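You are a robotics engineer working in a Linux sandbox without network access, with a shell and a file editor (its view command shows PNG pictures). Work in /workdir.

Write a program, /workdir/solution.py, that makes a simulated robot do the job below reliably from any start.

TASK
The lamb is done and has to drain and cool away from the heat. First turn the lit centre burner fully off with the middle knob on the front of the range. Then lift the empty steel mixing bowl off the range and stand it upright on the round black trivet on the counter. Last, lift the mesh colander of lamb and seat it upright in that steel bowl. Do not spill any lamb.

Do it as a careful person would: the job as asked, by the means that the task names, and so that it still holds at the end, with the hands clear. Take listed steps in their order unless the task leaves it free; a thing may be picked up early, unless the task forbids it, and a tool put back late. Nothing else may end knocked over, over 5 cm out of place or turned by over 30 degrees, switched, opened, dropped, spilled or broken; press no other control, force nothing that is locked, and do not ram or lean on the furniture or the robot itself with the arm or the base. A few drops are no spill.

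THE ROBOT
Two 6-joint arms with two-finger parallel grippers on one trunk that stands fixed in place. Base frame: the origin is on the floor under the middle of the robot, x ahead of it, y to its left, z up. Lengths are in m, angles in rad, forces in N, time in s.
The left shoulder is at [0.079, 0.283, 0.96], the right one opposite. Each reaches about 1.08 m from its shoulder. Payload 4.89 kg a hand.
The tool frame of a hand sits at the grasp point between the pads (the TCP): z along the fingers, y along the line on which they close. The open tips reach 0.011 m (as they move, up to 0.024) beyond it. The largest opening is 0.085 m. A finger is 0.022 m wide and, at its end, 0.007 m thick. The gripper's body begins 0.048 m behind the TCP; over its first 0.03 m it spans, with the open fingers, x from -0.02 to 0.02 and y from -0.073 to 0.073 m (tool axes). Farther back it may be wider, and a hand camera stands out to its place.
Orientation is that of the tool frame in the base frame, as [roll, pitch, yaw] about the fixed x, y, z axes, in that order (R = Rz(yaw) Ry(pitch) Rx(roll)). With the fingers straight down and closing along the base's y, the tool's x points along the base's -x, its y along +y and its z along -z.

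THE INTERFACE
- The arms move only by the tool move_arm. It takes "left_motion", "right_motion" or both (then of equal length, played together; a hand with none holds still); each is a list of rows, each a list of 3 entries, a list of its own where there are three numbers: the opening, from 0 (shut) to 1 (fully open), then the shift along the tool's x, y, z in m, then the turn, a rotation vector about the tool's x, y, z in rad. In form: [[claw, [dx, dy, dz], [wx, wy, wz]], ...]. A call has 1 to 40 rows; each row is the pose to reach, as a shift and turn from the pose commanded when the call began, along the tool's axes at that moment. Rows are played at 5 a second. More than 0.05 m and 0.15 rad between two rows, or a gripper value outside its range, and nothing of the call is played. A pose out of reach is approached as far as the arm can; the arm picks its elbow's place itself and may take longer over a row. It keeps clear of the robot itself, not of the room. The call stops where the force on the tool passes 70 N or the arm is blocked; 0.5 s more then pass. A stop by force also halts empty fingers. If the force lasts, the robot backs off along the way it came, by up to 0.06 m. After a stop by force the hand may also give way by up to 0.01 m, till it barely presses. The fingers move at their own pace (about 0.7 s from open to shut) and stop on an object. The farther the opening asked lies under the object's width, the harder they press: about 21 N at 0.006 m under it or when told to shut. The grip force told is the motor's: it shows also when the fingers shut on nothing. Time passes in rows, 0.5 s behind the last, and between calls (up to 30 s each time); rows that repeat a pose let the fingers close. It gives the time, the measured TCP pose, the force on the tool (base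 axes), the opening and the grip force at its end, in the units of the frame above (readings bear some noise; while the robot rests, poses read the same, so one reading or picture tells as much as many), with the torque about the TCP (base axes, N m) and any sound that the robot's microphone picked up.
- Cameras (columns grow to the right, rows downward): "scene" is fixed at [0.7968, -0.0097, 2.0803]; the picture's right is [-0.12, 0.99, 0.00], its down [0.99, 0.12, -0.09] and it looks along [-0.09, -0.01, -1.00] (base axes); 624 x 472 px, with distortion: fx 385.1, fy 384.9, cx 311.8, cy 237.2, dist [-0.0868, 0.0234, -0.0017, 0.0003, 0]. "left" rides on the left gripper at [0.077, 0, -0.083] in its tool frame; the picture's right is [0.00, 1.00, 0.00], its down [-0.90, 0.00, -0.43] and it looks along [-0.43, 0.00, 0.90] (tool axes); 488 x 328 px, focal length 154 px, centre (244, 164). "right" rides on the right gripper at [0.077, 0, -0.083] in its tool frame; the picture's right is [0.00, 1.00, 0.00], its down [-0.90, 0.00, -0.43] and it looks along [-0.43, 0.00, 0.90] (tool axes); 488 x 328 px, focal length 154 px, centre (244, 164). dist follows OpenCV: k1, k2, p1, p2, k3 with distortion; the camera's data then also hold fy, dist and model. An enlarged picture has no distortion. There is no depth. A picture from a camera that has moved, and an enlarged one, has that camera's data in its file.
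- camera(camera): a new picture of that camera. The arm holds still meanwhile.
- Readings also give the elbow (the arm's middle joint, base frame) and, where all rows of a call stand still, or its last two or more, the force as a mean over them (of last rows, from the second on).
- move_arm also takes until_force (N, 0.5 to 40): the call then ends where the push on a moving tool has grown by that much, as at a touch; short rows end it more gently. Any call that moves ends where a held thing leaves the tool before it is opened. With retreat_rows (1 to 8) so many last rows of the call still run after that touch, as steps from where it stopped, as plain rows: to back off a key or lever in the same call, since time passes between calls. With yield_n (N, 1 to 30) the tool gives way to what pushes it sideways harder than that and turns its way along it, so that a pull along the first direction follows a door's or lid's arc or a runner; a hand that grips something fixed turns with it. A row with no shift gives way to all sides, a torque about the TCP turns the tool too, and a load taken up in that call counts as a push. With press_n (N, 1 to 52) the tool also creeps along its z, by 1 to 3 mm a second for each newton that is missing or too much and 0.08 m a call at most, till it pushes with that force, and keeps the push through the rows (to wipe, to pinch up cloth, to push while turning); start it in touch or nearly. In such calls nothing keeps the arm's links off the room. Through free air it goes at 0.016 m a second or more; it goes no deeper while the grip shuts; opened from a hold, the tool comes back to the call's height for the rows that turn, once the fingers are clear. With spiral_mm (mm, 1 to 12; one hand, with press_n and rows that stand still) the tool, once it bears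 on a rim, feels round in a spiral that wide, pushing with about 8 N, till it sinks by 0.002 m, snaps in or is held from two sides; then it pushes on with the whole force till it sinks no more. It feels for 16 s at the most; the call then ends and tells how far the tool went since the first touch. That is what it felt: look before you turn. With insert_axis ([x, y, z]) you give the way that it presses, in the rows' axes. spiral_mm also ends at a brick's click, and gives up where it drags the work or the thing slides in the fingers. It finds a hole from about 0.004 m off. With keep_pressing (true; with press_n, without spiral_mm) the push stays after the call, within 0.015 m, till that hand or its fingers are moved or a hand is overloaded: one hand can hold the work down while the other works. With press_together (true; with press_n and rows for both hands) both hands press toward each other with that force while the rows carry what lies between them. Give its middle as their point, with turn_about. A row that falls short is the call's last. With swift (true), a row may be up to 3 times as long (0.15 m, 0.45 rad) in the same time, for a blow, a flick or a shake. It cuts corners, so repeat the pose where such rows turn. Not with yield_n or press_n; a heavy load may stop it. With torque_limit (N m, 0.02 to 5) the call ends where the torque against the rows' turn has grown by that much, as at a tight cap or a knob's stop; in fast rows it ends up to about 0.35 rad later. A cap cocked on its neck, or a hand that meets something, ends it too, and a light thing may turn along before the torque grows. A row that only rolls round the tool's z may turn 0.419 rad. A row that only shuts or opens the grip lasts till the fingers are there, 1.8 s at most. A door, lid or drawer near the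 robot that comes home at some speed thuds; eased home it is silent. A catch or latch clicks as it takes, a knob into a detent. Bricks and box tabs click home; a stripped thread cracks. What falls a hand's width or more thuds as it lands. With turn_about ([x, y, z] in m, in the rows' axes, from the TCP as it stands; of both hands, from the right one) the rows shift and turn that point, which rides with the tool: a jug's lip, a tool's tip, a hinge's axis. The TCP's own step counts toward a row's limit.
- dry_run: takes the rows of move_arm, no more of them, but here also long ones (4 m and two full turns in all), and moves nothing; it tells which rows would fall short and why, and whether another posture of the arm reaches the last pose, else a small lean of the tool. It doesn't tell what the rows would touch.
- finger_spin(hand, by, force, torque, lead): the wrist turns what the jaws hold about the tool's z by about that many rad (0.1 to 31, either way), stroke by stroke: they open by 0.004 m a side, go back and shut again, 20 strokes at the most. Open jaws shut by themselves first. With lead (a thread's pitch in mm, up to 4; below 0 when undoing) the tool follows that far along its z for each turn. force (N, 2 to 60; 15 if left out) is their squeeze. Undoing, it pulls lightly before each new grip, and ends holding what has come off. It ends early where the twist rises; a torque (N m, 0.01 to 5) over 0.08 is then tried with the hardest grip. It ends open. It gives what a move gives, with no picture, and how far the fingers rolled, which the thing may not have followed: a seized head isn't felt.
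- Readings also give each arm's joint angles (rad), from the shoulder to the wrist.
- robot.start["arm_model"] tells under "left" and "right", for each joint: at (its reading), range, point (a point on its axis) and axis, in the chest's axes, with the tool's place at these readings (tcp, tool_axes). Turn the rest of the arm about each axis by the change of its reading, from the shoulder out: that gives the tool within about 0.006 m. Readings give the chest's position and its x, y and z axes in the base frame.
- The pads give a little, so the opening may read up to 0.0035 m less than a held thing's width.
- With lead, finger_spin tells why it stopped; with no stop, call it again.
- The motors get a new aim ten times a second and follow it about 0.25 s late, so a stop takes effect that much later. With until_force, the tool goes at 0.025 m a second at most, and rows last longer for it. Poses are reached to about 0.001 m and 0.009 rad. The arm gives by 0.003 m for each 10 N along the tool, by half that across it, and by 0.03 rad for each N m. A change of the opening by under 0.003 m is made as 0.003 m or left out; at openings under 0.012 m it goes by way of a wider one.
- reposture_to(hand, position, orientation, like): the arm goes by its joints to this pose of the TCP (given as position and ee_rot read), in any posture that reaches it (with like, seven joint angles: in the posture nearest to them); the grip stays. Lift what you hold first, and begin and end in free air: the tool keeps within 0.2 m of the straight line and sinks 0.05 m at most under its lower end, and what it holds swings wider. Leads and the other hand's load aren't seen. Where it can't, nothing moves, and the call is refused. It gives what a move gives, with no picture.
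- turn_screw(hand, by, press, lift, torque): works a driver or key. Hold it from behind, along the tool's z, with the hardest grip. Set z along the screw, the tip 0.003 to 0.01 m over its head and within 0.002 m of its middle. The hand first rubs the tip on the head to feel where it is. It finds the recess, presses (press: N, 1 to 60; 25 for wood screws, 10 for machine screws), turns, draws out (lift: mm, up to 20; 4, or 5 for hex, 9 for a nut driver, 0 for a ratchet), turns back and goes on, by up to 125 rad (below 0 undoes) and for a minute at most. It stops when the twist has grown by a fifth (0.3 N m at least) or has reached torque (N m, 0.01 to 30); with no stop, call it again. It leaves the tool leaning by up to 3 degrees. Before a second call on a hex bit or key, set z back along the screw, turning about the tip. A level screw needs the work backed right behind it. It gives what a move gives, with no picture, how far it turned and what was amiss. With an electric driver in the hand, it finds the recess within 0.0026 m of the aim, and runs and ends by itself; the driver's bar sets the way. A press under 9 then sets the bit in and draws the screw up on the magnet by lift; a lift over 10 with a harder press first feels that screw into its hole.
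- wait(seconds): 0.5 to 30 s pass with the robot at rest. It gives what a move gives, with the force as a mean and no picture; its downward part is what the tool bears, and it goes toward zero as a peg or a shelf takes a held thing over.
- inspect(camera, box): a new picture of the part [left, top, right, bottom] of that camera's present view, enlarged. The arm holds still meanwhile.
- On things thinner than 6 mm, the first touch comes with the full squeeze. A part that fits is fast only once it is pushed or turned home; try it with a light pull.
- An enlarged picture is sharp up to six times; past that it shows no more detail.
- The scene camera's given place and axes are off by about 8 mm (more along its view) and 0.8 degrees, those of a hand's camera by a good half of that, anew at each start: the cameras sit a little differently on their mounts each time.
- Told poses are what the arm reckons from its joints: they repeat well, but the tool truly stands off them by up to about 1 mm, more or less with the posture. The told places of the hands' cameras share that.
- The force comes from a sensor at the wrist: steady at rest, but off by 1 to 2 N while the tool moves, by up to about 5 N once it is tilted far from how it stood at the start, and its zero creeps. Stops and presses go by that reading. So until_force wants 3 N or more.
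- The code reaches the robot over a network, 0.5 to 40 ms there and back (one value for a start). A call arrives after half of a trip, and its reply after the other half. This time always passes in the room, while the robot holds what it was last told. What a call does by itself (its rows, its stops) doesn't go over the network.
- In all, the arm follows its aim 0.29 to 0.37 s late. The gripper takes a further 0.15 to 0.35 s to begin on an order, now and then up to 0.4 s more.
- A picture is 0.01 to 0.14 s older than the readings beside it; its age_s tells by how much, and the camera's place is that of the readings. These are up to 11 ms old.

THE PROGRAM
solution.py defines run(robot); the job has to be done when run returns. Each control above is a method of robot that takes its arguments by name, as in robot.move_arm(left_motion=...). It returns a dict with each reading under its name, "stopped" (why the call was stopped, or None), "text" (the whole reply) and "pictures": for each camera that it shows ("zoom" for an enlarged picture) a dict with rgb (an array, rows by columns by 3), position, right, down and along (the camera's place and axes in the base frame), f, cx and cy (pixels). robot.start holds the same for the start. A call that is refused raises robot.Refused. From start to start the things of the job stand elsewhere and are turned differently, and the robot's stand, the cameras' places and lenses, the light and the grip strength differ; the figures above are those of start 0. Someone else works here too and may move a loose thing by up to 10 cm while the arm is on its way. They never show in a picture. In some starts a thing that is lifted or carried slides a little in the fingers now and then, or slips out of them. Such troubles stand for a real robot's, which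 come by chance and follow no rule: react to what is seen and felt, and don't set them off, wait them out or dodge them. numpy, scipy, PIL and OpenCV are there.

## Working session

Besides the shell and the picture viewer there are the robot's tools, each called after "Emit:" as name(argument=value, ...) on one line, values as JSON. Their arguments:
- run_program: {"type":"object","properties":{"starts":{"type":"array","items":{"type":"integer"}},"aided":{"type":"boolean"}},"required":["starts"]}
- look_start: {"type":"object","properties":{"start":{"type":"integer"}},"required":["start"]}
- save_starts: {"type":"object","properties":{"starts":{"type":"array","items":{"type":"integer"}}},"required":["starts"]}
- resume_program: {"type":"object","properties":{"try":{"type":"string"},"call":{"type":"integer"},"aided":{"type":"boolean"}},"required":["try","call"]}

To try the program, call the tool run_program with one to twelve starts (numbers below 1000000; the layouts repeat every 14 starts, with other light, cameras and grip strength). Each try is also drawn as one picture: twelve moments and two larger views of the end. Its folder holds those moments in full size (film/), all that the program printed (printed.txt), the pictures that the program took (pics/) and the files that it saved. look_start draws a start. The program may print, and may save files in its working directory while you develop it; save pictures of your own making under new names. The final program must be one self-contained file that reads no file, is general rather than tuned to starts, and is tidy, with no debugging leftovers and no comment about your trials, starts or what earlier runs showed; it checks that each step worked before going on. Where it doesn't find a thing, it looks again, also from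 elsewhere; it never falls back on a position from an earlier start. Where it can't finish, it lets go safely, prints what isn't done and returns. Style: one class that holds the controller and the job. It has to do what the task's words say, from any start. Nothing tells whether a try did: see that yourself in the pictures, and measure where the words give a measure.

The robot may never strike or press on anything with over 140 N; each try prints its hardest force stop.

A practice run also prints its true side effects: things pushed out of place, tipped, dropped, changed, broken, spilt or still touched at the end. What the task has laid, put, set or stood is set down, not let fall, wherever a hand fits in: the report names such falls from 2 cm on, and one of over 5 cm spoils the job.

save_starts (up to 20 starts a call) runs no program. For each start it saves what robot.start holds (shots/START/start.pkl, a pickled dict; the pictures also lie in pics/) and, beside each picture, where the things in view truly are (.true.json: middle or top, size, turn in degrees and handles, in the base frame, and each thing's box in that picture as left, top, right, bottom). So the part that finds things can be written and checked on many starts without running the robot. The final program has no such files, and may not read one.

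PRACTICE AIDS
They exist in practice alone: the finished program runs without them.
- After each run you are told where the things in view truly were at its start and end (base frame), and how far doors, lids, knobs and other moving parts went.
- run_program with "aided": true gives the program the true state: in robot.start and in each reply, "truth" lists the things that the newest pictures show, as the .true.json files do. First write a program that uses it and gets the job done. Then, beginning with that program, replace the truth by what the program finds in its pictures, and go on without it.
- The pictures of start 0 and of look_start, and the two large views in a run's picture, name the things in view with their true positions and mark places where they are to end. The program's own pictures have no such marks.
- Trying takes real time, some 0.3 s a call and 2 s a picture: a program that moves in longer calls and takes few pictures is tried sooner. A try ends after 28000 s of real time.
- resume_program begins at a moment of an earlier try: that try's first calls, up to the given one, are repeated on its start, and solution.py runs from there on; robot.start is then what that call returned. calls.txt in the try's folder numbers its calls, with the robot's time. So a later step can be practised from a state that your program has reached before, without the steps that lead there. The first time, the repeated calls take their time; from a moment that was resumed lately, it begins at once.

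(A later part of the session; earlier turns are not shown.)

```bash
cd /workdir && cat dev/job.py | sed -n 1,520p
```

```text
"""Turns the centre burner off, stands the steel bowl on the trivet and seats the colander in it.

Round things are found by their rims. A rim's pose is (x, y, z, lean to x, lean to y) of its
middle. A bearing is the direction from that middle to the place where a hand grips the rim.
A tool pose is a pair (position, axes). All lengths are in m and all angles in rad.
"""
import itertools
import warnings
from types import SimpleNamespace

import cv2
import numpy as np
from scipy.optimize import least_squares
from scipy.spatial.transform import Rotation

UP = np.array([0.0, 0.0, 1.0])
SIDE = {'left': 1, 'right': -1}
OTHER = {'left': 'right', 'right': 'left'}
CAMERA = np.array([0.077, 0.0, -0.083])
REACH = 1.25
TRIES = 5

# stand: usual height of what it stands on; a search begins there and measures the true height.
# lip: radius, depth under the top, half width and half height of the rim's cross-section.
# edges: side of the lip, change of brightness outward and weight of each edge that it shows.
# body: radius and depth of circles that enclose it.
# pinch: radius and depth of the lip's middle between the pads; lean: the fingers' slant there.
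TRIVET = SimpleNamespace(
    name='trivet', radius=0.09, height=0.018, stand=0.92,
    lip=(0.0877, 0.006, 0.0022, 0.0056), edges=[(1, 1, 1.0)])
BOWL = SimpleNamespace(
    name='bowl', radius=0.144, height=0.089, stand=0.945,
    lip=(0.1373, 0.001, 0.0059, 0.0025), edges=[(1, -1, 1.0), (-1, 1, 0.6)],
    body=[(0.146, 0.0), (0.115, 0.045), (0.055, 0.09)], pinch=(0.132, 0.007), lean=0.63)
COLANDER = SimpleNamespace(
    name='colander', radius=0.136, height=0.127, stand=0.945,
    lip=(0.1307, 0.002, 0.0052, 0.002), edges=[(1, -1, 1.0), (-1, 1, 0.6)],
    body=[(0.138, 0.0), (0.118, 0.045), (0.095, 0.085), (0.04, 0.128)],
    pinch=(0.125, 0.0065), lean=0.47)
BOWL_FLOOR, GRIP_DEPTH = 0.004, 0.0245
HANDLE_REACH, HANDLE_HALF, HANDLE_BERTH = 0.16, 0.037, 0.55

# The range's knobs: their spacing, the red mark over each axis, the bar's face before the panel.
KNOB_ROW = np.array([-0.325, -0.24, -0.155, 0.0, 0.155, 0.24, 0.325])
MARK_RISE, BAR_FACE = 0.032, 0.046

# How far a fit may stray from its first guess in each part of a rim's pose.
FREE_PLAY = np.diag([0.004, 0.004, 0.006, 0.04, 0.04])
UPRIGHT_PLAY, SIDEWAYS_PLAY = FREE_PLAY[:3], FREE_PLAY[:2]


def unit(v):
    return v / np.linalg.norm(v, axis=-1, keepdims=True)


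def wrap(angle):
    return (angle + np.pi) % (2 * np.pi) - np.pi


def heading(angle):
    return np.stack([np.cos(angle), np.sin(angle), np.zeros_like(angle)], -1)


def azimuth(v):
    return np.arctan2(v[1], v[0])


def turned(rotvec):
    return Rotation.from_rotvec(rotvec).as_matrix()


def frame(z, x):
    z = unit(z)
    x = unit(x - z * (x @ z))
    return np.column_stack([x, np.cross(z, x), z])


def level(middle):
    return np.r_[middle[:3], 0.0, 0.0]


def rim_axes(pose):
    return turned(np.stack([-pose[..., 4], pose[..., 3], 0 * pose[..., 0]], -1))


def lean_of(pose):
    return np.linalg.norm(pose[3:])


def apart(a, b):
    return np.linalg.norm(a[:2] - b[:2])


def make_view(picture, mount=np.zeros(6), opening=None):
    """A picture with its camera, set right by the mount's error; fingers are masked out."""
    axes = Rotation.from_matrix(np.column_stack([picture[k] for k in ('right', 'down', 'along')]))
    rgb = picture['rgb'].astype(np.float32)
    view = SimpleNamespace(
        rgb=rgb, grey=rgb.mean(2), eye=picture['position'] + axes.apply(mount[:3]),
        axes=axes.as_matrix() @ turned(mount[3:]), dist=picture.get('dist'),
        focal=np.array([picture['f'], picture.get('fy', picture['f'])]),
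        middle=np.array([picture['cx'], picture['cy']]) - 0.5,
        clear=np.ones(rgb.shape[:2], np.float32), slopes={})
    if opening is not None:
        row, column = np.indices(view.clear.shape)
        x, y = (column - view.middle[0]) / view.focal[0], (row - view.middle[1]) / view.focal[1]
        view.clear[y > 0.09 + 0.55 * np.maximum(0, abs(x) - 0.12 - 4.6 * opening)] = 0
    return view


def project(view, points):
    """Pixels of points, and whether each lies before the camera."""
    local = (points - view.eye) @ view.axes
    depth = np.maximum(local[..., 2], 1e-3)
    x, y = local[..., 0] / depth, local[..., 1] / depth
    ahead = (depth > 0.01) & (x * x + y * y < 4)
    if view.dist is not None:
        k1, k2, p1, p2, k3 = view.dist
        r = np.minimum(x * x + y * y, 4)
        gain = 1 + r * (k1 + r * (k2 + r * k3))
        x, y = (x * gain + 2 * p1 * x * y + p2 * (r + 2 * x * x),
                y * gain + 2 * p2 * x * y + p1 * (r + 2 * y * y))
    return (np.stack([x, y], -1) * view.focal + view.middle).astype(np.float32), ahead


def sample(view, points, image):
    """The image's values at a two-dimensional array of points, and which of them are in view."""
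    pixels, ahead = project(view, points)
    seen = ahead & (cv2.remap(view.clear, pixels, None, cv2.INTER_LINEAR) > 0.99)
    return cv2.remap(image, pixels, None, cv2.INTER_LINEAR), seen


def mask_out(view, thing, pose):
    """Marks the part of the view that a vessel hides."""
    ring = heading(np.linspace(0, 2 * np.pi, 90))
    body = np.concatenate([r * ring - depth * UP for r, depth in thing.body])
    body = pose[:3] + body @ rim_axes(pose).T
    pixels = project(view, body[(body - view.eye) @ view.axes[:, 2] > 0.01])[0]
    cv2.fillConvexPoly(view.clear, cv2.convexHull(pixels.astype(np.int32)), 0)
    view.clear, view.slopes = cv2.erode(view.clear, np.ones((7, 7))), {}


def log_grey(view, blur):
    return np.log(cv2.GaussianBlur(view.grey, (0, 0), blur) + 20)


def slopes(view, blur):
    """The directions of the picture's edges, with its mask as a third layer."""
    if blur not in view.slopes:
        image = log_grey(view, blur)
        slope = np.dstack([cv2.Sobel(image, -1, 1, 0), cv2.Sobel(image, -1, 0, 1)]) * blur / 8
        slope /= np.sqrt((slope ** 2).sum(2, keepdims=True) + 0.02 ** 2)
        view.slopes[blur] = np.dstack([slope * view.clear[..., None], view.clear])
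    return view.slopes[blur]


def rim_scores(view, thing, poses, blur=1, points=96):
    """How well the picture's edges follow the thing's rim at each pose; 1 is perfect."""
    axes = rim_axes(poses)
    out = heading(np.linspace(0, 2 * np.pi, points, endpoint=False)) @ axes.transpose(0, 2, 1)
    up = axes[:, None, :, 2]
    radius, drop, wide, high = thing.lip
    core = poses[:, None, :3] + radius * out - drop * up
    rise, run = (((view.eye - core) * axis).sum(2, keepdims=True) for axis in (up, out))
    outline = (wide ** 2 * rise * out - high ** 2 * run * up) / np.hypot(wide * rise, high * run)
    total = seen = whole = 0
    for side, sign, weight in thing.edges:
        pixels, ahead = project(view, core + side * outline)
        way = np.roll(pixels, -1, 1) - np.roll(pixels, 1, 1)
        way /= np.linalg.norm(way, axis=2, keepdims=True) + 1e-6
        slope = cv2.remap(slopes(view, blur), pixels, None, cv2.INTER_LINEAR) * ahead[..., None]
        across = sign * (slope[..., 1] * way[..., 0] - slope[..., 0] * way[..., 1])
        along = abs((slope[..., :2] * way).sum(2))
        total += weight * (np.maximum(across, -0.7 * across) - along).sum(1)
        seen += weight * slope[..., 2].sum(1)
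        whole += weight * points
    return total / np.maximum(seen, 0.35 * whole)


def fit_rim(view, thing, start, play, blurs=(2, 2, 1.4, 1.4, 1, 1, 1, 1)):
    """The best pose near start, and its score. Each row of play is a likely change of pose."""
    random = np.random.default_rng(0)
    mean, spread = np.zeros(len(play)), np.eye(len(play))
    for blur in blurs:
        steps = mean + random.standard_normal((250, len(play))) @ spread
        scores = rim_scores(view, thing, start + steps @ play, blur) - 0.003 * (steps ** 2).sum(1)
        best = steps[np.argsort(-scores)[:25]]
        mean = best.mean(0)
        spread = np.linalg.cholesky(1.5 * np.cov(best.T) + 0.001 * np.eye(len(play))).T
    pose = start + mean @ play
    return pose, rim_scores(view, thing, pose[None])[0]


def looks_like(view, thing, pose):
    """Tells the smooth bowl, the mesh with lamb in it and the black trivet from other rings."""
    ring = heading(np.linspace(0, 2 * np.pi, 60)) @ rim_axes(pose).T * thing.radius
    disc = pose[:3] + np.sqrt(np.linspace(0.01, 0.64, 14))[:, None, None] * ring
    colour, seen = sample(view, disc, cv2.GaussianBlur(view.rgb, (0, 0), 1))
    if seen.sum() < 40:
        return False
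    colour = colour[seen]
    if thing is TRIVET:
        around, seen = sample(view, pose[:3] + 1.2 * ring[None], view.rgb)
        return seen.sum() > 8 and np.median((around[..., 1] / (around[..., 0] + 1))[seen]) > (
            1.04 * np.median(view.rgb[..., 1] / (view.rgb[..., 0] + 1)))
    rough = np.median(sample(view, disc, abs(log_grey(view, 0.8) - log_grey(view, 2)))[0][seen])
    lamb = np.mean(colour[:, 0] > 1.25 * colour[:, 1] + 5)
    if thing is BOWL:
        return rough < 0.03 and lamb < 0.02 and np.median(colour) < 150
    return rough > 0.028 and 0.02 < lamb < 0.35


def find_rim(view, thing, guesses, span, play=UPRIGHT_PLAY):
    """The thing's pose within span (sideways) of one of the guesses, or None."""
    steps = np.arange(-span, span + 1e-6, 0.005 if len(guesses) == 1 else 0.008)
    shifts = np.array([(x, y, 0, 0, 0) for x in steps for y in steps])
    poses = np.concatenate([guess + shifts for guess in guesses])
    poses = poses[(poses[:, 0] > 0) & (np.linalg.norm(poses[:, :2], axis=1) < REACH)]
    blur = 2 if view.focal[0] > 500 * np.linalg.norm(guesses[0][:3] - view.eye) else 1
    scores = np.concatenate([rim_scores(view, thing, poses[k:k + 4000], blur, 48)
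                             for k in range(0, len(poses), 4000)])
    fits = []
    for _ in range(10):
        start = poses[scores.argmax()]
        scores[np.linalg.norm(poses[:, :3] - start[:3], axis=1) < 0.008 + 0.02 * span] = -1
        fits.append(fit_rim(view, thing, start, play))
    for pose, score in sorted(fits, key=lambda fit: -fit[1]):
        if score > 0.4 and looks_like(view, thing, pose):
            return pose
    return None


def find_near(view, thing, believed, hanging=False):
    """The thing's pose near where it was, also if it now stands higher, lower or tipped."""
    pose = find_rim(view, thing, [believed], 0.13)
    if pose is None:
        guesses = [level(believed[:3] + rise * UP) for rise in (-0.03, -0.015, 0, 0.015)]
        if thing is not TRIVET:
            guesses += [np.r_[believed[:3] - 0.05 * lean ** 2 * UP, lean * heading(way)[:2]]
                        for lean in (0.15, 0.3, 0.45, 0.6) for way in np.arange(12) * np.pi / 6]
        pose = find_rim(view, thing, guesses, 0.13, UPRIGHT_PLAY if thing is TRIVET else FREE_PLAY)
    if pose is None or thing is TRIVET:
        return pose
    upright, upright_score = fit_rim(view, thing, level(pose), UPRIGHT_PLAY)
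    tipped, tipped_score = fit_rim(view, thing, pose, FREE_PLAY / 2)
    return tipped if hanging or tipped_score > upright_score + 0.1 else upright


def fit_held(view, thing, believed, tool):
    """The pose and score of a gripped vessel, which can swing, droop and slide in the fingers."""
    out = unit((tool[0] - believed[:3]) * [1, 1, 0])
    side = np.cross(UP, out)
    play = np.array([level(0.008 * side), level(0.004 * tool[1][:, 2]), level(0.001 * tool[1][:, 1]),
                     0.06 * np.r_[thing.pinch[0] * UP, out[:2]], np.r_[0, 0, 0, 0.04 * side[:2]]])
    return fit_rim(view, thing, believed, play, (3, 2, 2, 1.4, 1.4, 1, 1, 1, 1))


def find_handles(view, pose):
    """The direction of the colander's two wire handles, or None if they do not stand out."""
    angles = np.radians(np.arange(360))
    out, side = heading(angles)[:, None], heading(angles + np.pi / 2)[:, None]
    bar = HANDLE_REACH * out + np.linspace(-0.8, 0.8, 16)[:, None] * HANDLE_HALF * side
    legs = np.linspace(0.138, 0.154, 8)[:, None] * out
    wire = np.concatenate([bar, legs + HANDLE_HALF * side, legs - HANDLE_HALF * side], 1)
    across = np.concatenate([np.repeat(out, 16, 1), np.repeat(side, 16, 1)], 1)
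    image = log_grey(view, 0.6)
    layers = [sample(view, pose[:3] + (wire + k * across - 0.003 * UP) @ rim_axes(pose).T, image)
              for k in (-0.005, 0, 0.005)]
    (inner, _), (middle, seen), (outer, _) = layers
    ridge = np.tanh(8 * (middle - np.maximum(inner, outer))).clip(0) * seen
    scores = ridge.mean(1).reshape(2, -1).sum(0)
    best = angles[scores.argmax()]
    rival = scores[abs(np.sin(angles[:len(scores)] - best)) > 0.3].max()
    return best if scores.max() > max(0.7, 1.6 * rival) else None


def find_mount(views):
    """The error of a hand camera's stated place and axes, from views of one scene."""
    focal, middle = 220.0, np.array([330, 300])
    x, y = np.meshgrid(np.arange(660) - middle[0], np.arange(500) - middle[1])
    fan = np.dstack([x, y, np.full(x.shape, focal)]) @ views[0].axes.T
    features = []
    for view in views:
        image, seen = sample(view, view.eye + fan, view.grey)
        spots, marks = cv2.SIFT_create(contrastThreshold=0.015).detectAndCompute(
            image.astype(np.uint8), cv2.erode(seen.astype(np.uint8), np.ones((13, 13))))
        rays = np.array([[*(spot.pt - middle - 0.25), focal] for spot in spots]).reshape(-1, 3)
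        features.append((unit(rays) @ views[0].axes.T, marks))
    pairs = []
    for i, j in itertools.combinations([k for k, f in enumerate(features) if len(f[0]) > 9], 2):
        for best, second in cv2.BFMatcher().knnMatch(features[i][1], features[j][1], k=2):
            a, b = features[i][0][best.queryIdx], features[j][0][best.trainIdx]
            if best.distance < 0.75 * second.distance and a @ b > 0.95:
                pairs.append((i, j, a @ views[i].axes, b @ views[j].axes))
    mount = np.zeros(6)
    if len(pairs) < 100:
        return mount
    i, j, a, b = map(np.array, zip(*pairs))
    axes, eyes = np.array([v.axes for v in views]), np.array([v.eye for v in views])

    def misses(mount, scale):
        places = eyes + axes @ mount[:3]
        ray_a, ray_b = (np.einsum('nij,nj->ni', axes[k], ray @ turned(mount[3:]).T)
                        for k, ray in ((i, a), (j, b)))
        normal = np.cross(unit(places[i] - places[j]), ray_a + ray_b)
        miss = (normal * (ray_a - ray_b)).sum(1) / np.maximum(np.linalg.norm(normal, axis=1), 0.3)
        return np.r_[miss / scale, mount[:3] / 0.01, mount[3:] / 0.02]

    for scale in (0.01, 0.003, 0.0012):
        mount = least_squares(misses, mount, loss='cauchy', x_scale=0.005, args=(scale,)).x
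    return mount


def red_marks(view):
    """The lines of sight (eye, direction) to the small red marks in an enlarged view."""
    rgb = cv2.GaussianBlur(view.rgb, (0, 0), 1)
    red = (rgb[..., 0] - rgb[..., 1:].max(2)) / (rgb[..., 0] + 20)
    count, labels, stats, _ = cv2.connectedComponentsWithStats((red > 0.2).astype(np.uint8))
    lines = []
    for k in range(1, count):
        if stats[k, 4] >= 5 and stats[k, 2:4].max() < 0.09 * view.focal[0]:
            blob = labels == k
            pixel = np.argwhere(blob & (red > 0.7 * red[blob].max())).mean(0)[::-1]
            lines.append((view.eye, view.axes @ unit(np.r_[(pixel - view.middle) / view.focal, 1])))
    return lines


def mark_misses(row, lines):
    """Angles between lines of sight and the marks of a row (x, y, z of the middle knob, inward)."""
    marks = row[:3] + MARK_RISE * UP + KNOB_ROW[:, None] * heading(row[3] + np.pi / 2)
    eyes, rays = map(np.array, zip(*lines))
    return unit(marks - eyes[:, None]) - rays[:, None]


def find_knob_row(lines, guess):
    """The row of seven knobs near a guess, from marks seen from one place above it, or None."""
    best, most = None, 5
    for (eye, a), (_, b) in itertools.permutations([s for s in lines if s[1][2] < -0.1], 2):
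        a, b = a / -a[2], b / -b[2]
        inward = azimuth(b - a) - np.pi / 2
        if abs(wrap(inward - guess[3])) > 0.5 or apart(a, b) < 0.1:
            continue
        for first, second in itertools.combinations(KNOB_ROW, 2):
            mark = eye + a * (second - first) / apart(a, b)
            row = np.r_[mark - MARK_RISE * UP - first * unit(b - a), inward]
            if abs(row[2] - guess[2]) < 0.1 and apart(row, guess) < 0.25:
                miss = np.linalg.norm(mark_misses(row, lines), axis=2).min(0)
                votes = np.exp(-(miss / 0.012) ** 2).sum()
                if votes > most:
                    best, most = row, votes
    return best


def fit_knob_row(lines, row):
    """The row that fits marks seen from several places."""
    for scale in (0.02, 0.005, 0.002):
        miss = np.linalg.norm(mark_misses(row, lines), axis=2)
        near = np.flatnonzero(miss.min(1) < 5 * scale + 0.01)
        pairs = near, miss.argmin(1)[near]
        row = least_squares(lambda r: mark_misses(r, lines)[pairs].ravel(), row,
                            loss='cauchy', f_scale=scale, x_scale=0.01).x
    return row


def bar_angle(view, row):
    """How far the middle knob's bar is turned anticlockwise from upright, where it is off."""
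    inward, left = heading(row[3]), heading(row[3] + np.pi / 2)
    along, across = np.meshgrid(np.linspace(-0.02, 0.02, 40), np.linspace(-0.011, 0.011, 45))
    angles, image, contrast = np.radians(np.arange(-14, 166)), log_grey(view, 1), []
    for angle in angles:
        c, s = np.cos(angle), np.sin(angle)
        face = (along * c - across * s)[..., None] * UP + (along * s + across * c)[..., None] * left
        stripes = sample(view, row[:3] - BAR_FACE * inward + face, image)[0].mean(1)
        contrast.append(abs(np.diff(stripes)).sum())
    window = np.hanning(15)
    return angles[np.convolve(np.pad(contrast, 7, 'wrap'), window, 'valid').argmax()]


def flame_area(view, row):
    """The share of blue flame where the centre burner shows under the pan."""
    side, rise = np.meshgrid(np.linspace(-0.07, 0.07, 60), np.linspace(0.085, 0.135, 25))
    gap = (row[:3] + 0.27 * heading(row[3]) + rise[..., None] * UP
           + side[..., None] * heading(row[3] + np.pi / 2))
    rgb = sample(view, gap, view.rgb)[0]
    return np.mean(rgb[..., 2] > 1.6 * rgb[..., 0] + 40)


def grip_pose(thing, pose, bearing, roll, back=0.0, up=0.0):
    """The tool pose with a finger on each side of the wall; roll picks the camera's side."""
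    axes = rim_axes(pose)
    out, top = axes @ heading(bearing), axes[:, 2]
    z = -out * np.sin(thing.lean) - top * np.cos(thing.lean)
    lip = pose[:3] + thing.pinch[0] * out - thing.pinch[1] * top
    return lip + (GRIP_DEPTH - back) * z + up * UP, frame(z, roll * np.cross(top, out))


def straight(start, end, step=0.04, turn=0.13):
    """Tool poses along a straight line, near enough to each other to be rows."""
    twist = Rotation.from_matrix(start[1].T @ end[1]).as_rotvec()
    count = int(max(np.linalg.norm(end[0] - start[0]) / step, np.linalg.norm(twist) / turn)) + 1
    return [(start[0] + (end[0] - start[0]) * t, start[1] @ turned(twist * t))
            for t in np.arange(1, count + 1) / count]


class Job:
    """The controller of the two arms, and the job. A step that fails raises RuntimeError."""

    def __init__(self, robot):
        self.robot = robot
        self.state = robot.start
        self.limits = np.array(robot.start['arm_model']['left']['range'])
        self.claw = {hand: 1.0 for hand in SIDE}
        self.hold = {hand: None for hand in SIDE}
        self.mount = {}
        self.place = {}
        self.free_spots = []
        self.front = None
        self.handles = None

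    # Kinematics

    def base(self, hand):
        return np.array(self.state['chest position']) + [0.06, 0.42 * SIDE[hand], 0]

    def joints(self, hand, position, axes, flipped=False):
        """The joint angles for a tool pose with the elbow up, or None if it is out of reach."""
        side, z = SIDE[hand], axes[:, 2]
        wrist = position - 0.242 * z - self.base(hand)
        if np.hypot(*wrist[:2]) < 0.2:
            return None
        pan = azimuth(wrist) + side * np.arcsin(0.134 / np.hypot(*wrist[:2]))
        ahead, normal = heading(pan), heading(pan + np.pi / 2)
        bend = np.arccos(np.clip(-side * (z @ normal), -0.9999, 0.9999)) * (-1 if flipped else 1)
        link = np.cross((z - (z @ normal) * normal) / np.sin(bend), normal)
        far, high = (wrist - 0.1 * link) @ ahead, (wrist - 0.1 * link)[2]
        cosine = (far ** 2 + high ** 2 - 0.425 ** 2 - 0.392 ** 2) / (2 * 0.425 * 0.392)
        if abs(cosine) > 1:
            return None
        elbow = np.arccos(cosine)
        lift = np.arctan2(far, high) - np.arctan2(0.392 * np.sin(elbow), 0.425 + 0.392 * cosine)
        pitch = wrap(np.arctan2(link[2], link @ ahead) + lift + elbow - 1.8) + 1.8
        roll = np.arctan2(side * np.cross(link, axes[:, 0]) @ z, -link @ axes[:, 0])
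        return np.array([-side * pan, lift, 0, elbow, pitch, bend, roll])

    @staticmethod
    def tool_axes(hand, q):
        side = SIDE[hand]
        ahead, normal = heading(-side * q[0]), heading(-side * q[0] + np.pi / 2)
        link = ahead * np.cos(q[4] - q[1] - q[3]) + UP * np.sin(q[4] - q[1] - q[3])
        z = np.cross(normal, link) * np.sin(q[5]) - side * normal * np.cos(q[5])
        return frame(z, -link * np.cos(q[6]) + side * np.cross(z, link) * np.sin(q[6]))

    def ease(self, hand, poses):
        """The least room to joint limits and singular postures along tool poses; -1 if none."""
        path = [self.joints(hand, *pose) for pose in poses]
        if any(q is None for q in path) or abs(np.diff(path, axis=0)).max() > 2:
            return -1.0
        q = np.array(path)
        room = np.delete(np.minimum(q - self.limits[:, 0], self.limits[:, 1] - q), 2, axis=1)
        return min(room.min(), q[:, 3].min() - 0.3, 2.7 - q[:, 3].max(),
                   abs(np.sin(q[:, 5])).min() - 0.25)

    def plan(self, hand, thing, start, goal, high, grips, ends=None):
        """The easiest of the grips (bearing, roll) and end bearings for a carry, with its ease."""
        if ends is None:
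            ends = self.front + np.radians(np.arange(-100, 101, 20))
        best = SimpleNamespace(merit=-np.inf, ease=-1.0)
        for (bearing, roll), end in itertools.product(grips, ends):
            turn = wrap(end - bearing)
            way = [grip_pose(thing, level(np.r_[(start + (goal - start) * t)[:2], high]),
                             bearing + turn * t, roll) for t in (0, 0.5, 1)]
            ease = self.ease(hand, [
                grip_pose(thing, start, bearing, roll, 0.07, 0.09),
                grip_pose(thing, start, bearing, roll), *way, grip_pose(thing, goal, end, roll),
                grip_pose(thing, goal, end, roll, 0.07, 0.09)])
            aside = abs(wrap(bearing - self.front)) + abs(wrap(end - self.front))
            merit = min(ease, 0.33) - 0.03 * aside - 0.06 * abs(turn)
            if merit > best.merit:
                best = SimpleNamespace(merit=merit, ease=ease, bearing=bearing, roll=roll, end=end)
        return best

    # Motion

    def tool(self, hand):
        return (np.array(self.state[hand + '_position']),
                Rotation.from_euler('xyz', self.state[hand + '_ee_rot']).as_matrix())

    def width(self, hand):
        return self.state[hand + '_grip_width']

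    def flipped(self, hand):
        return self.state[hand + '_joint angles'][5] < 0

    def follow(self, hand, poses, **limits):
        """Plays tool poses. True if a given limit ended the motion; any other stop raises."""
        for k in range(0, len(poses), 24):
            origin, axes = self.tool(hand)
            rows = [[self.claw[hand], (axes.T @ (p - origin)).tolist(),
                     Rotation.from_matrix(axes.T @ r).as_rotvec().tolist()]
                    for p, r in poses[k:k + 24]]
            self.state = self.robot.move_arm(**{hand + '_motion': rows}, **limits)
            if self.state['stopped']:
                self.check_hold(hand)
                if limits:
                    return True
                raise RuntimeError(f'the {hand} arm was stopped: {self.state["stopped"]}')
        if np.linalg.norm(self.tool(hand)[0] - poses[-1][0]) > 0.015:
            raise RuntimeError(f'the {hand} arm fell short')
        return False

    def move(self, hand, position, axes=None, step=0.04, **limits):
        now = self.tool(hand)
        end = position, now[1] if axes is None else axes
        return self.follow(hand, straight(now, end, step), **limits)

    def glide(self, hand, position, axes):
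        """Moves straight and turns the tool the way round that its joints allow."""
        now, q = self.tool(hand), np.array(self.state[hand + '_joint angles'])
        goal = self.joints(hand, position, axes, self.flipped(hand))
        if goal is None:
```

```bash
cd /workdir && cat dev/job.py | sed -n 521,1100p
```

```text
            raise RuntimeError(f'a pose is out of reach of the {hand} arm')
        poses = [now]
        for t in (0.25, 0.5, 0.75, 1):
            poses += straight(poses[-1], (now[0] + (position - now[0]) * t,
                                          self.tool_axes(hand, q + (goal - q) * t)))
        self.follow(hand, poses[1:])

    def reposture(self, hand, position, axes, flipped):
        with warnings.catch_warnings():
            warnings.simplefilter('ignore')
            orientation = Rotation.from_matrix(axes).as_euler('xyz')
        self.state = self.robot.reposture_to(
            hand=hand, position=position.tolist(), orientation=orientation.tolist(),
            like=self.joints(hand, position, axes, flipped).tolist())

    def set_claw(self, hand, claw):
        self.claw[hand] = claw
        self.follow(hand, [self.tool(hand)] * 3)

    def facing_pose(self, hand):
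        """In free air before the chest, facing the range: here the wrist is turned over."""
        return np.array([0.5, 0.25 * SIDE[hand], 1.2]), frame(-heading(self.front) - 0.5 * UP, UP)

    def park(self, hand):
        """Takes the empty hand back along its fingers, up, and out of the way."""
        rest = np.array([0.4, 0.47 * SIDE[hand], 1.27]), frame(-UP, heading(np.pi))
        position, axes = self.tool(hand)
        if position[2] < 1.14:
            self.claw[hand] = max(self.claw[hand], 0.26)
            self.set_claw(hand, self.claw[hand])
            self.move(hand, position - 0.08 * axes[:, 2], step=0.02)
        if self.flipped(hand):
            self.glide(hand, *self.facing_pose(hand))
            self.reposture(hand, *rest, False)
        elif np.linalg.norm(position - rest[0]) > 0.01:
            position = self.tool(hand)[0]
            if position[2] < 1.17:
                self.move(hand, np.r_[position[:2], 1.18])
            self.glide(hand, *rest)

    # Looking

    def look(self, camera):
        if camera == 'scene':
            return make_view(self.robot.camera(camera=camera)['pictures'][camera])
        self.state = self.robot.wait(seconds=0.5)
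        return make_view(self.robot.camera(camera=camera)['pictures'][camera],
                         self.mount.get(camera, np.zeros(6)), self.width(camera))

    def zoom(self, hand, view, point, half):
        """An enlarged view about a point; view is the hand's present one."""
        size, half = np.array(view.grey.shape[::-1]), np.array([half, half * 2 // 3])
        middle = np.clip(project(view, point)[0], half, size - half).astype(int)
        reply = self.robot.inspect(camera=hand, box=np.r_[middle - half, middle + half].tolist())
        return make_view(reply['pictures']['zoom'], self.mount[hand])

    def lookout(self, hand, direction):
        """A tool pose above everything that looks down and outward from the arm's base."""
        out = heading(direction)
        return self.base(hand) + 0.58 * out + 0.27 * UP, frame(out - UP, -UP)

    def calibrate(self, hand, thing):
        """Measures how the hand's camera sits, by turning it about while it looks at a thing."""
        if hand in self.mount:
            return
        position, axes = self.lookout(hand, azimuth(self.place[thing.name][:3] - self.base(hand)))
        views = []
        for turn, shift in [((0, 0, 0), (0, 0)), ((0.5, 0, 0), (1, 0)), ((0, 0.25, 1.2), (0, 1)),
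                            ((0, 0.35, 0), (0, -1)), ((-0.5, 0, 0), (-1, 0)),
                            ((0, -0.25, -1.2), (0, -1)), ((0, -0.35, 0), (0, 1))]:
            eye = position + axes @ (CAMERA + 0.04 * np.r_[shift, 0])
            self.glide(hand, eye - axes @ turned(turn) @ CAMERA, axes @ turned(turn))
            views.append(self.look(hand))
        self.mount[hand] = find_mount(views)
        self.glide(hand, position, axes)

    def overviews(self):
        """Views of the whole workplace, from one place after another."""
        yield self.look('scene')
        free = [hand for hand in SIDE if not self.hold[hand]]
        for hand in free:
            self.park(hand)
        yield self.look('scene')
        for hand in free:
            for direction in (-0.3, 0.3, 0.8):
                self.glide(hand, *self.lookout(hand, SIDE[hand] * direction))
                yield self.look(hand)
            self.park(hand)

    def note(self, view, thing, pose):
        if thing is COLANDER and (self.handles is None or apart(pose, self.place[thing.name]) > 0.04):
            self.handles = find_handles(view, pose)
        self.place[thing.name] = pose

    def spot(self, view, thing):
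        """Looks for a thing anywhere in a view, and notes its rough place. True if it is there."""
        believed = self.place.get(thing.name, level([0, 0, thing.stand + thing.height]))
        pose = find_rim(view, thing, [level([0.6, 0, believed[2]])], 1.1, 2 * UPRIGHT_PLAY)
        if pose is None and thing.name in self.place:
            pose = find_near(view, thing, believed)
        if pose is not None:
            self.note(view, thing, pose)
            self.place[thing.name][2] = believed[2]
        return pose is not None

    def survey(self, thing):
        if not any(self.spot(view, thing) for view in self.overviews()):
            raise RuntimeError(f'the {thing.name} was not found')

    def need(self, *things):
        for thing in things:
            if thing.name not in self.place:
                self.survey(thing)

    def sight(self, hand, thing):
        """Measures a thing with the hand's camera. Returns how far it is from where it was."""
        view, believed = self.look(hand), self.place[thing.name]
        pose = find_near(view, thing, believed, bool(self.hold[OTHER[hand]]))
        if pose is None:
            self.park(hand)
            self.survey(thing)
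            raise RuntimeError(f'the {thing.name} was not where it had been')
        self.note(view, thing, pose)
        return apart(pose, believed)

    # Handling a vessel

    def held_pose(self, hand):
        position, axes = self.tool(hand)
        hold = self.hold[hand]
        top = axes @ hold.top
        return np.r_[position + axes @ hold.middle, top[:2] / np.sinc(np.arccos(top[2]) / np.pi)]

    def held_bearing(self, hand):
        return azimuth(self.tool(hand)[0] - self.held_pose(hand)[:3])

    def note_hold(self, hand, pose):
        position, axes = self.tool(hand)
        self.hold[hand].middle = axes.T @ (pose[:3] - position)
        self.hold[hand].top = axes.T @ rim_axes(pose)[:, 2]

    def check_hold(self, hand):
        if self.hold[hand] and self.width(hand) < 0.003:
            thing = self.hold[hand].thing
            self.place[thing.name] = level([*self.held_pose(hand)[:2], thing.stand + thing.height])
            self.hold[hand] = None
            raise RuntimeError(f'the {thing.name} slipped out of the fingers')

    def watch(self, hand):
        """Checks that the vessel is still held, notes where it has slid to; returns the view."""
        view = self.look(hand)
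        self.check_hold(hand)
        hold, believed = self.hold[hand], self.held_pose(hand)
        pose, score = fit_held(view, hold.thing, believed, self.tool(hand))
        if score > max(0.4, rim_scores(view, hold.thing, believed[None], 1)[0] + 0.15):
            self.note_hold(hand, pose)
        self.place[hold.thing.name] = self.held_pose(hand)
        if score < 0.3 and not hold.going_back:
            raise RuntimeError(f'the {hold.thing.name} has swung in the fingers')
        return view

    def clear_of_handles(self, bearing):
        return self.handles is None or abs(np.sin(bearing - self.handles)) > np.sin(HANDLE_BERTH)

    def pick(self, hand, thing, plan, high):
        """Grips a vessel by its wall, looking again all the way in."""
        if plan.ease <= 0:
            raise RuntimeError(f'no arm can carry the {thing.name} from where it is')
        self.claw[hand] = 0.5

        def aim(back, up=0.0):
            return grip_pose(thing, self.place[thing.name], plan.bearing, plan.roll, back, up)

        for up in (0.09, 0.0, 0.0, 0.0):
            self.glide(hand, *aim(0.07, up))
            moved = self.sight(hand, thing)
            if moved > 0.06 or (thing is COLANDER and not self.clear_of_handles(plan.bearing)):
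                raise RuntimeError(f'the {thing.name} does not stand as it did')
            if not up and moved < 0.008:
                break
        self.move(hand, *aim(0.07))
        self.move(hand, *aim(0.0), until_force=4)
        if np.linalg.norm(self.tool(hand)[0] - aim(0.0)[0]) > 0.008:
            raise RuntimeError(f'the fingers met the {thing.name} too early')
        empty = self.robot.wait(seconds=0.5)[hand + '_force'][2]
        self.set_claw(hand, 0)
        origin = self.place[thing.name]
        pose, score = fit_held(self.look(hand), thing, origin, self.tool(hand))
        if not 0.005 < self.width(hand) < 0.016 or score < 0.4:
            self.release(hand)
            raise RuntimeError(f'the fingers did not close well on the {thing.name}')
        self.hold[hand] = SimpleNamespace(thing=thing, roll=plan.roll, high=high, empty=empty,
                                          origin=level(origin), bearing=plan.bearing,
                                          going_back=False)
        self.note_hold(hand, pose)

    def carry(self, hand, goal, bearing=None, step=0.03, **limits):
        """Brings the held rim's middle smoothly to goal, upright and turned to that bearing."""
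        (position, axes), now = self.tool(hand), self.held_pose(hand)
        spin = 0.0 if bearing is None else wrap(bearing - self.held_bearing(hand))
        righting = np.r_[now[4], -now[3], 0] * (lean_of(now) > 0.04)
        twist = Rotation.from_matrix(turned(spin * UP) @ turned(righting)).as_rotvec()
        shift = goal[:3] - now[:3]
        count = int(1.5 * max(np.linalg.norm(shift) / step, np.linalg.norm(twist) / 0.08)) + 2
        t = np.arange(1, count + 1) / count
        touched = self.follow(hand, [
            (now[:3] + shift * s + turned(twist * s) @ (position - now[:3]), turned(twist * s) @ axes)
            for s in t * t * (3 - 2 * t)], **limits)
        if self.hold[hand].thing is COLANDER and self.handles is not None:
            self.handles += spin
        return touched

    def lift(self, hand):
        """Raises the gripped vessel a little, checks the grip, and goes on to carrying height."""
        hold = self.hold[hand]
        position = self.tool(hand)[0]
        before = self.held_pose(hand)
        self.move(hand, position + 0.015 * UP, step=0.005)
        self.watch(hand)
        weight = hold.empty - self.state[hand + '_force'][2]
        if weight < 1.5 or lean_of(self.held_pose(hand)) > lean_of(before) + 0.12:
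            raise RuntimeError(f'the {hold.thing.name} did not come up well in the grip')
        clear = self.held_pose(hand)[:3] + 0.02 * heading(self.front)
        self.carry(hand, np.r_[clear[:2], hold.high], step=0.015)
        self.watch(hand)
        best, axes = grip_pose(hold.thing, self.held_pose(hand), self.held_bearing(hand), hold.roll)
        if (best - self.tool(hand)[0]) @ axes[:, 2] > 0.013:
            raise RuntimeError(f'the {hold.thing.name} has slid too far toward the fingertips')

    def travel(self, hand, goal, bearing):
        """Carries the vessel above goal in short legs, checking it after each; returns the view."""
        start, first = self.held_pose(hand), self.held_bearing(hand)
        legs = int(apart(start, goal) / 0.22) + 1
        for t in np.arange(1, legs + 1) / legs:
            middle = np.r_[start[:2] + (goal[:2] - start[:2]) * t, self.hold[hand].high]
            self.carry(hand, middle, first + wrap(bearing - first) * t)
            view = self.watch(hand)
        return view

    def lower(self, hand, goal):
        """Lowers the vessel at goal until it stands. Returns how far above goal that was."""
        self.carry(hand, np.r_[goal[:2], self.held_pose(hand)[2]])
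        if not self.carry(hand, goal[:3] + 0.015 * UP, until_force=3.5):
            self.watch(hand)
            self.carry(hand, goal[:3] + 0.012 * UP)
            self.move(hand, self.tool(hand)[0] - 0.045 * UP, step=0.002, until_force=3.5)
        self.place[self.hold[hand].thing.name] = self.held_pose(hand)
        return self.held_pose(hand)[2] - goal[2]

    def release(self, hand):
        """Opens toward the inside first, as the outer finger has little room, and backs out."""
        self.hold[hand] = None
        position, axes = self.tool(hand)
        inward, back = np.sign(axes[2, 1]) * axes[:, 1], -axes[:, 2]
        self.claw[hand] = min(1.0, (self.width(hand) + 0.006) / 0.085)
        self.follow(hand, [(position + min(0.001 * k, 0.0025) * inward, axes) for k in range(5)])
        self.move(hand, position + 0.0025 * inward + 0.015 * back, step=0.005)
        self.set_claw(hand, 0.32)
        self.move(hand, position + 0.075 * back, step=0.015)
        self.move(hand, position + 0.075 * back + 0.09 * UP)

    def seat(self, thing, base):
        """The pose of the thing's rim when it stands on the trivet or in the bowl."""
        floor = 0.0 if base is TRIVET else BOWL_FLOOR - base.height
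        return level(self.place[base.name][:3] + (floor + thing.height) * UP)

    def bowl_on_trivet(self):
        return apart(self.place['bowl'], self.place['trivet']) < 0.04

    def deliver(self, hand, base):
        """Sets the held vessel down on its base, which is looked for again from just above."""
        hold = self.hold[hand]
        thing = hold.thing
        for _ in range(TRIES):
            believed, goal = self.place[base.name], self.seat(thing, base)
            plan = self.plan(hand, thing, hold.origin, goal, hold.high, [(hold.bearing, hold.roll)])
            if plan.ease <= 0:
                raise RuntimeError(f'the {base.name} is out of reach')
            view = self.travel(hand, goal, plan.end)
            mask_out(view, thing, self.held_pose(hand))
            found = find_rim(view, base, [believed], 0.13, SIDEWAYS_PLAY)
            if found is None:
                self.travel(hand, hold.origin, hold.bearing)
                self.survey(base)
                continue
            self.place[base.name] = found
            if base is BOWL and not self.bowl_on_trivet():
                raise RuntimeError('the bowl is no longer on the trivet')
            if apart(found, believed) < 0.02:
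                if -0.01 < self.lower(hand, self.seat(thing, base)) < 0.02:
                    break
                self.carry(hand, np.r_[self.held_pose(hand)[:2], hold.high], step=0.015)
        else:
            raise RuntimeError(f'the {thing.name} could not be set down on the {base.name}')
        self.release(hand)
        self.sight(hand, thing)
        pose, goal = self.place[thing.name], self.seat(thing, base)
        if apart(pose, goal) > 0.025 or abs(pose[2] - goal[2]) > 0.02 or lean_of(pose) > 0.12:
            raise RuntimeError(f'the {thing.name} does not stand well on the {base.name}')

    def put_back(self, hand):
        """Stands the held vessel where it was taken from, or where it is if that has failed."""
        hold = self.hold[hand]
        if hold.going_back:
            hold.origin[:2] = self.held_pose(hand)[:2]
        hold.going_back = True
        if apart(self.held_pose(hand), hold.origin) > 0.04:
            self.carry(hand, np.r_[self.held_pose(hand)[:2], hold.high], step=0.015)
            self.travel(hand, hold.origin, hold.bearing)
        self.lower(hand, hold.origin)
        self.release(hand)

    # The job

    def find_knobs(self, hand, guess):
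        """Finds the row of knobs from above and before it, and then from other places."""
        inward, left = heading(guess[3]), heading(guess[3] + np.pi / 2)
        for back, aside in ((0.25, 0), (0.28, 0.1), (0.28, -0.1)):
            self.glide(hand, guess[:3] - back * inward + aside * left + 0.16 * UP,
                       frame(inward - 0.1 * UP, UP))
            view = self.look(hand)
            lines = [line for along in (-0.28, 0, 0.28) for line in red_marks(
                self.zoom(hand, view, guess[:3] + along * left + MARK_RISE * UP, 72))]
            row = find_knob_row(lines, guess)
            if row is not None:
                return fit_knob_row(lines, row), lines
        raise RuntimeError('the knobs were not found')

    def face_knob(self, hand, row):
        """Returns a wide and an enlarged view of the middle knob from close by."""
        self.move(hand, row[:3] - 0.15 * heading(row[3]) + 0.02 * UP, frame(heading(row[3]), UP))
        view = self.look(hand)
        return view, self.zoom(hand, view, row[:3], 60)

    def turn_burner_off(self):
        hand = 'left'
        self.need(BOWL, COLANDER)
        bowl, colander = self.place['bowl'][:3], self.place['colander'][:3]
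        middle, across = (bowl + colander) / 2, np.cross(UP, colander - bowl)
        self.front = azimuth(across if across @ middle < 0 else -across)
        self.free_spots = [bowl]
        self.park('right')
        self.calibrate(hand, COLANDER)
        self.park(hand)
        self.reposture(hand, *self.facing_pose(hand), True)
        guess = middle + 0.15 * heading(self.front)
        row, lines = self.find_knobs(hand, np.r_[guess[:2], BOWL.stand - 0.11, self.front + np.pi])
        close = self.face_knob(hand, row)[1]
        row = fit_knob_row(lines + 3 * red_marks(close), row)
        self.front = wrap(row[3] + np.pi)

        inward, angle = heading(row[3]), bar_angle(close, row)
        axes = turned(-(angle - 0.05) * inward) @ frame(inward, UP)
        self.claw[hand] = 0.45
        self.move(hand, row[:3] - 0.13 * inward, axes)
        self.move(hand, row[:3] - 0.075 * inward, axes)
        self.move(hand, row[:3] - 0.052 * inward, axes, until_force=5)
        self.set_claw(hand, 0)
        if not 0.009 < self.width(hand) < 0.02:
            raise RuntimeError('the fingers did not close on the knob')
        position, axes = self.tool(hand)
        quick = np.arange(0, max(angle - 0.27, 0.01), 0.12)
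        rolls = np.r_[quick, np.arange(quick[-1] + 0.025, angle + 0.3, 0.025)]
        at_stop = self.follow(hand, [(position, axes @ turned([0, 0, roll])) for roll in rolls],
                              torque_limit=0.3)
        self.set_claw(hand, 0.45)
        self.move(hand, row[:3] - 0.1 * inward)
        wide, close = self.face_knob(hand, row)
        if not at_stop or abs(bar_angle(close, row)) > 0.1 or flame_area(wide, row) > 0.04:
            raise RuntimeError('the burner is not fully off')

    def stand_bowl(self):
        hand = 'right'
        self.need(TRIVET)
        self.calibrate(hand, BOWL)
        high = BOWL.stand + BOWL.height + 0.05
        grips = list(itertools.product(self.front + np.radians(np.arange(-60, 61, 20)), (1, -1)))

        def route():
            return self.plan(hand, BOWL, self.place['bowl'], self.seat(BOWL, TRIVET), high, grips)

        if apart(self.place['bowl'], self.place['trivet']) > BOWL.radius + TRIVET.radius:
            plan, goal = route(), self.seat(BOWL, TRIVET)
            self.glide(hand, *grip_pose(BOWL, goal, plan.end, plan.roll, 0.07, 0.09))
            self.sight(hand, TRIVET)
        self.pick(hand, BOWL, route(), high)
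        if len(self.free_spots) == 1:
            self.free_spots.insert(0, self.place['bowl'][:3])
        self.lift(hand)
        self.deliver(hand, TRIVET)

    def hand_over(self, high):
        """The left hand brings the colander low over where the bowl stood; the right takes it."""
        half = np.radians(36)
        start, goal = self.place['colander'], self.seat(COLANDER, BOWL)
        bearings = self.front - half + np.radians(np.arange(-45, 46, 15))
        grips = [(b, -1) for b in bearings
                 if self.clear_of_handles(b) and self.clear_of_handles(b + 2 * half)]
        options = []
        for shift, spot in itertools.product((0.01, 0.04, 0.07), self.free_spots):
            meeting = level(np.r_[spot[:2], COLANDER.stand + COLANDER.height + 0.012]
                            + shift * heading(self.front))
            give = self.plan('left', COLANDER, start, meeting, high, grips, [self.front - half])
            take = self.plan('right', COLANDER, meeting, goal, high, [(self.front + half, 1)])
            options.append((min(give.ease, take.ease, 0.12), meeting, give, take))
        _, meeting, give, take = max(options, key=lambda option: option[0])
        self.pick('left', COLANDER, give, high - 0.01)
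        self.lift('left')
        self.travel('left', meeting, give.end)
        self.carry('left', meeting, until_force=3.5)
        self.watch('left')
        self.pick('right', COLANDER, take, high)
        self.release('left')
        self.park('left')
        self.watch('right')

    def seat_colander(self):
        if not self.bowl_on_trivet():
            self.stand_bowl()
            self.clear_hands()
        self.handles = None
        self.spot(self.look('scene'), COLANDER)
        high = self.place['bowl'][2] + 0.028 + COLANDER.height
        bearings = filter(self.clear_of_handles, self.front + np.radians(np.arange(-45, 46, 15)))
        grips = list(itertools.product(bearings, (1, -1)))
        for hand in ('right', 'left'):
            plan = self.plan(hand, COLANDER, self.place['colander'], self.seat(COLANDER, BOWL),
                             high, grips)
            if plan.ease > 0.2:
                self.pick(hand, COLANDER, plan, high)
                break
        else:
            hand = 'right'
            self.hand_over(high)
        self.lift(hand)
        self.deliver(hand, BOWL)

    def clear_hands(self):
        """Parks both hands, an empty one first; what is still held is set down."""
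        if all(self.hold.values()):
            self.hold['right'] = None
        for hand in sorted(('right', 'left'), key=lambda hand: bool(self.hold[hand])):
            for _ in range(3):
                try:
                    if self.hold[hand]:
                        self.put_back(hand)
                    self.park(hand)
                    break
                except (RuntimeError, self.robot.Refused) as trouble:
                    print(f'While clearing the {hand} hand: {trouble}')

    def attempt(self, step):
        for _ in range(TRIES):
            try:
                step()
                return True
            except (RuntimeError, self.robot.Refused) as trouble:
                print(f'Setback: {trouble}')
            finally:
                self.clear_hands()
        return False

    def run(self):
        steps = [(self.turn_burner_off, 'turning the centre burner off'),
                 (self.stand_bowl, 'standing the bowl on the trivet'),
                 (self.seat_colander, 'seating the colander in the bowl')]
        view = self.look('scene')
        for thing in (BOWL, COLANDER, TRIVET):
            self.spot(view, thing)
        for k, (step, _) in enumerate(steps):
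            if not self.attempt(step):
                print('Not done: ' + '; '.join(words for _, words in steps[k:]))
                return
        print('Done: the burner is off, and the colander sits in the bowl on the trivet.')


def run(robot):
    Job(robot).run()
```

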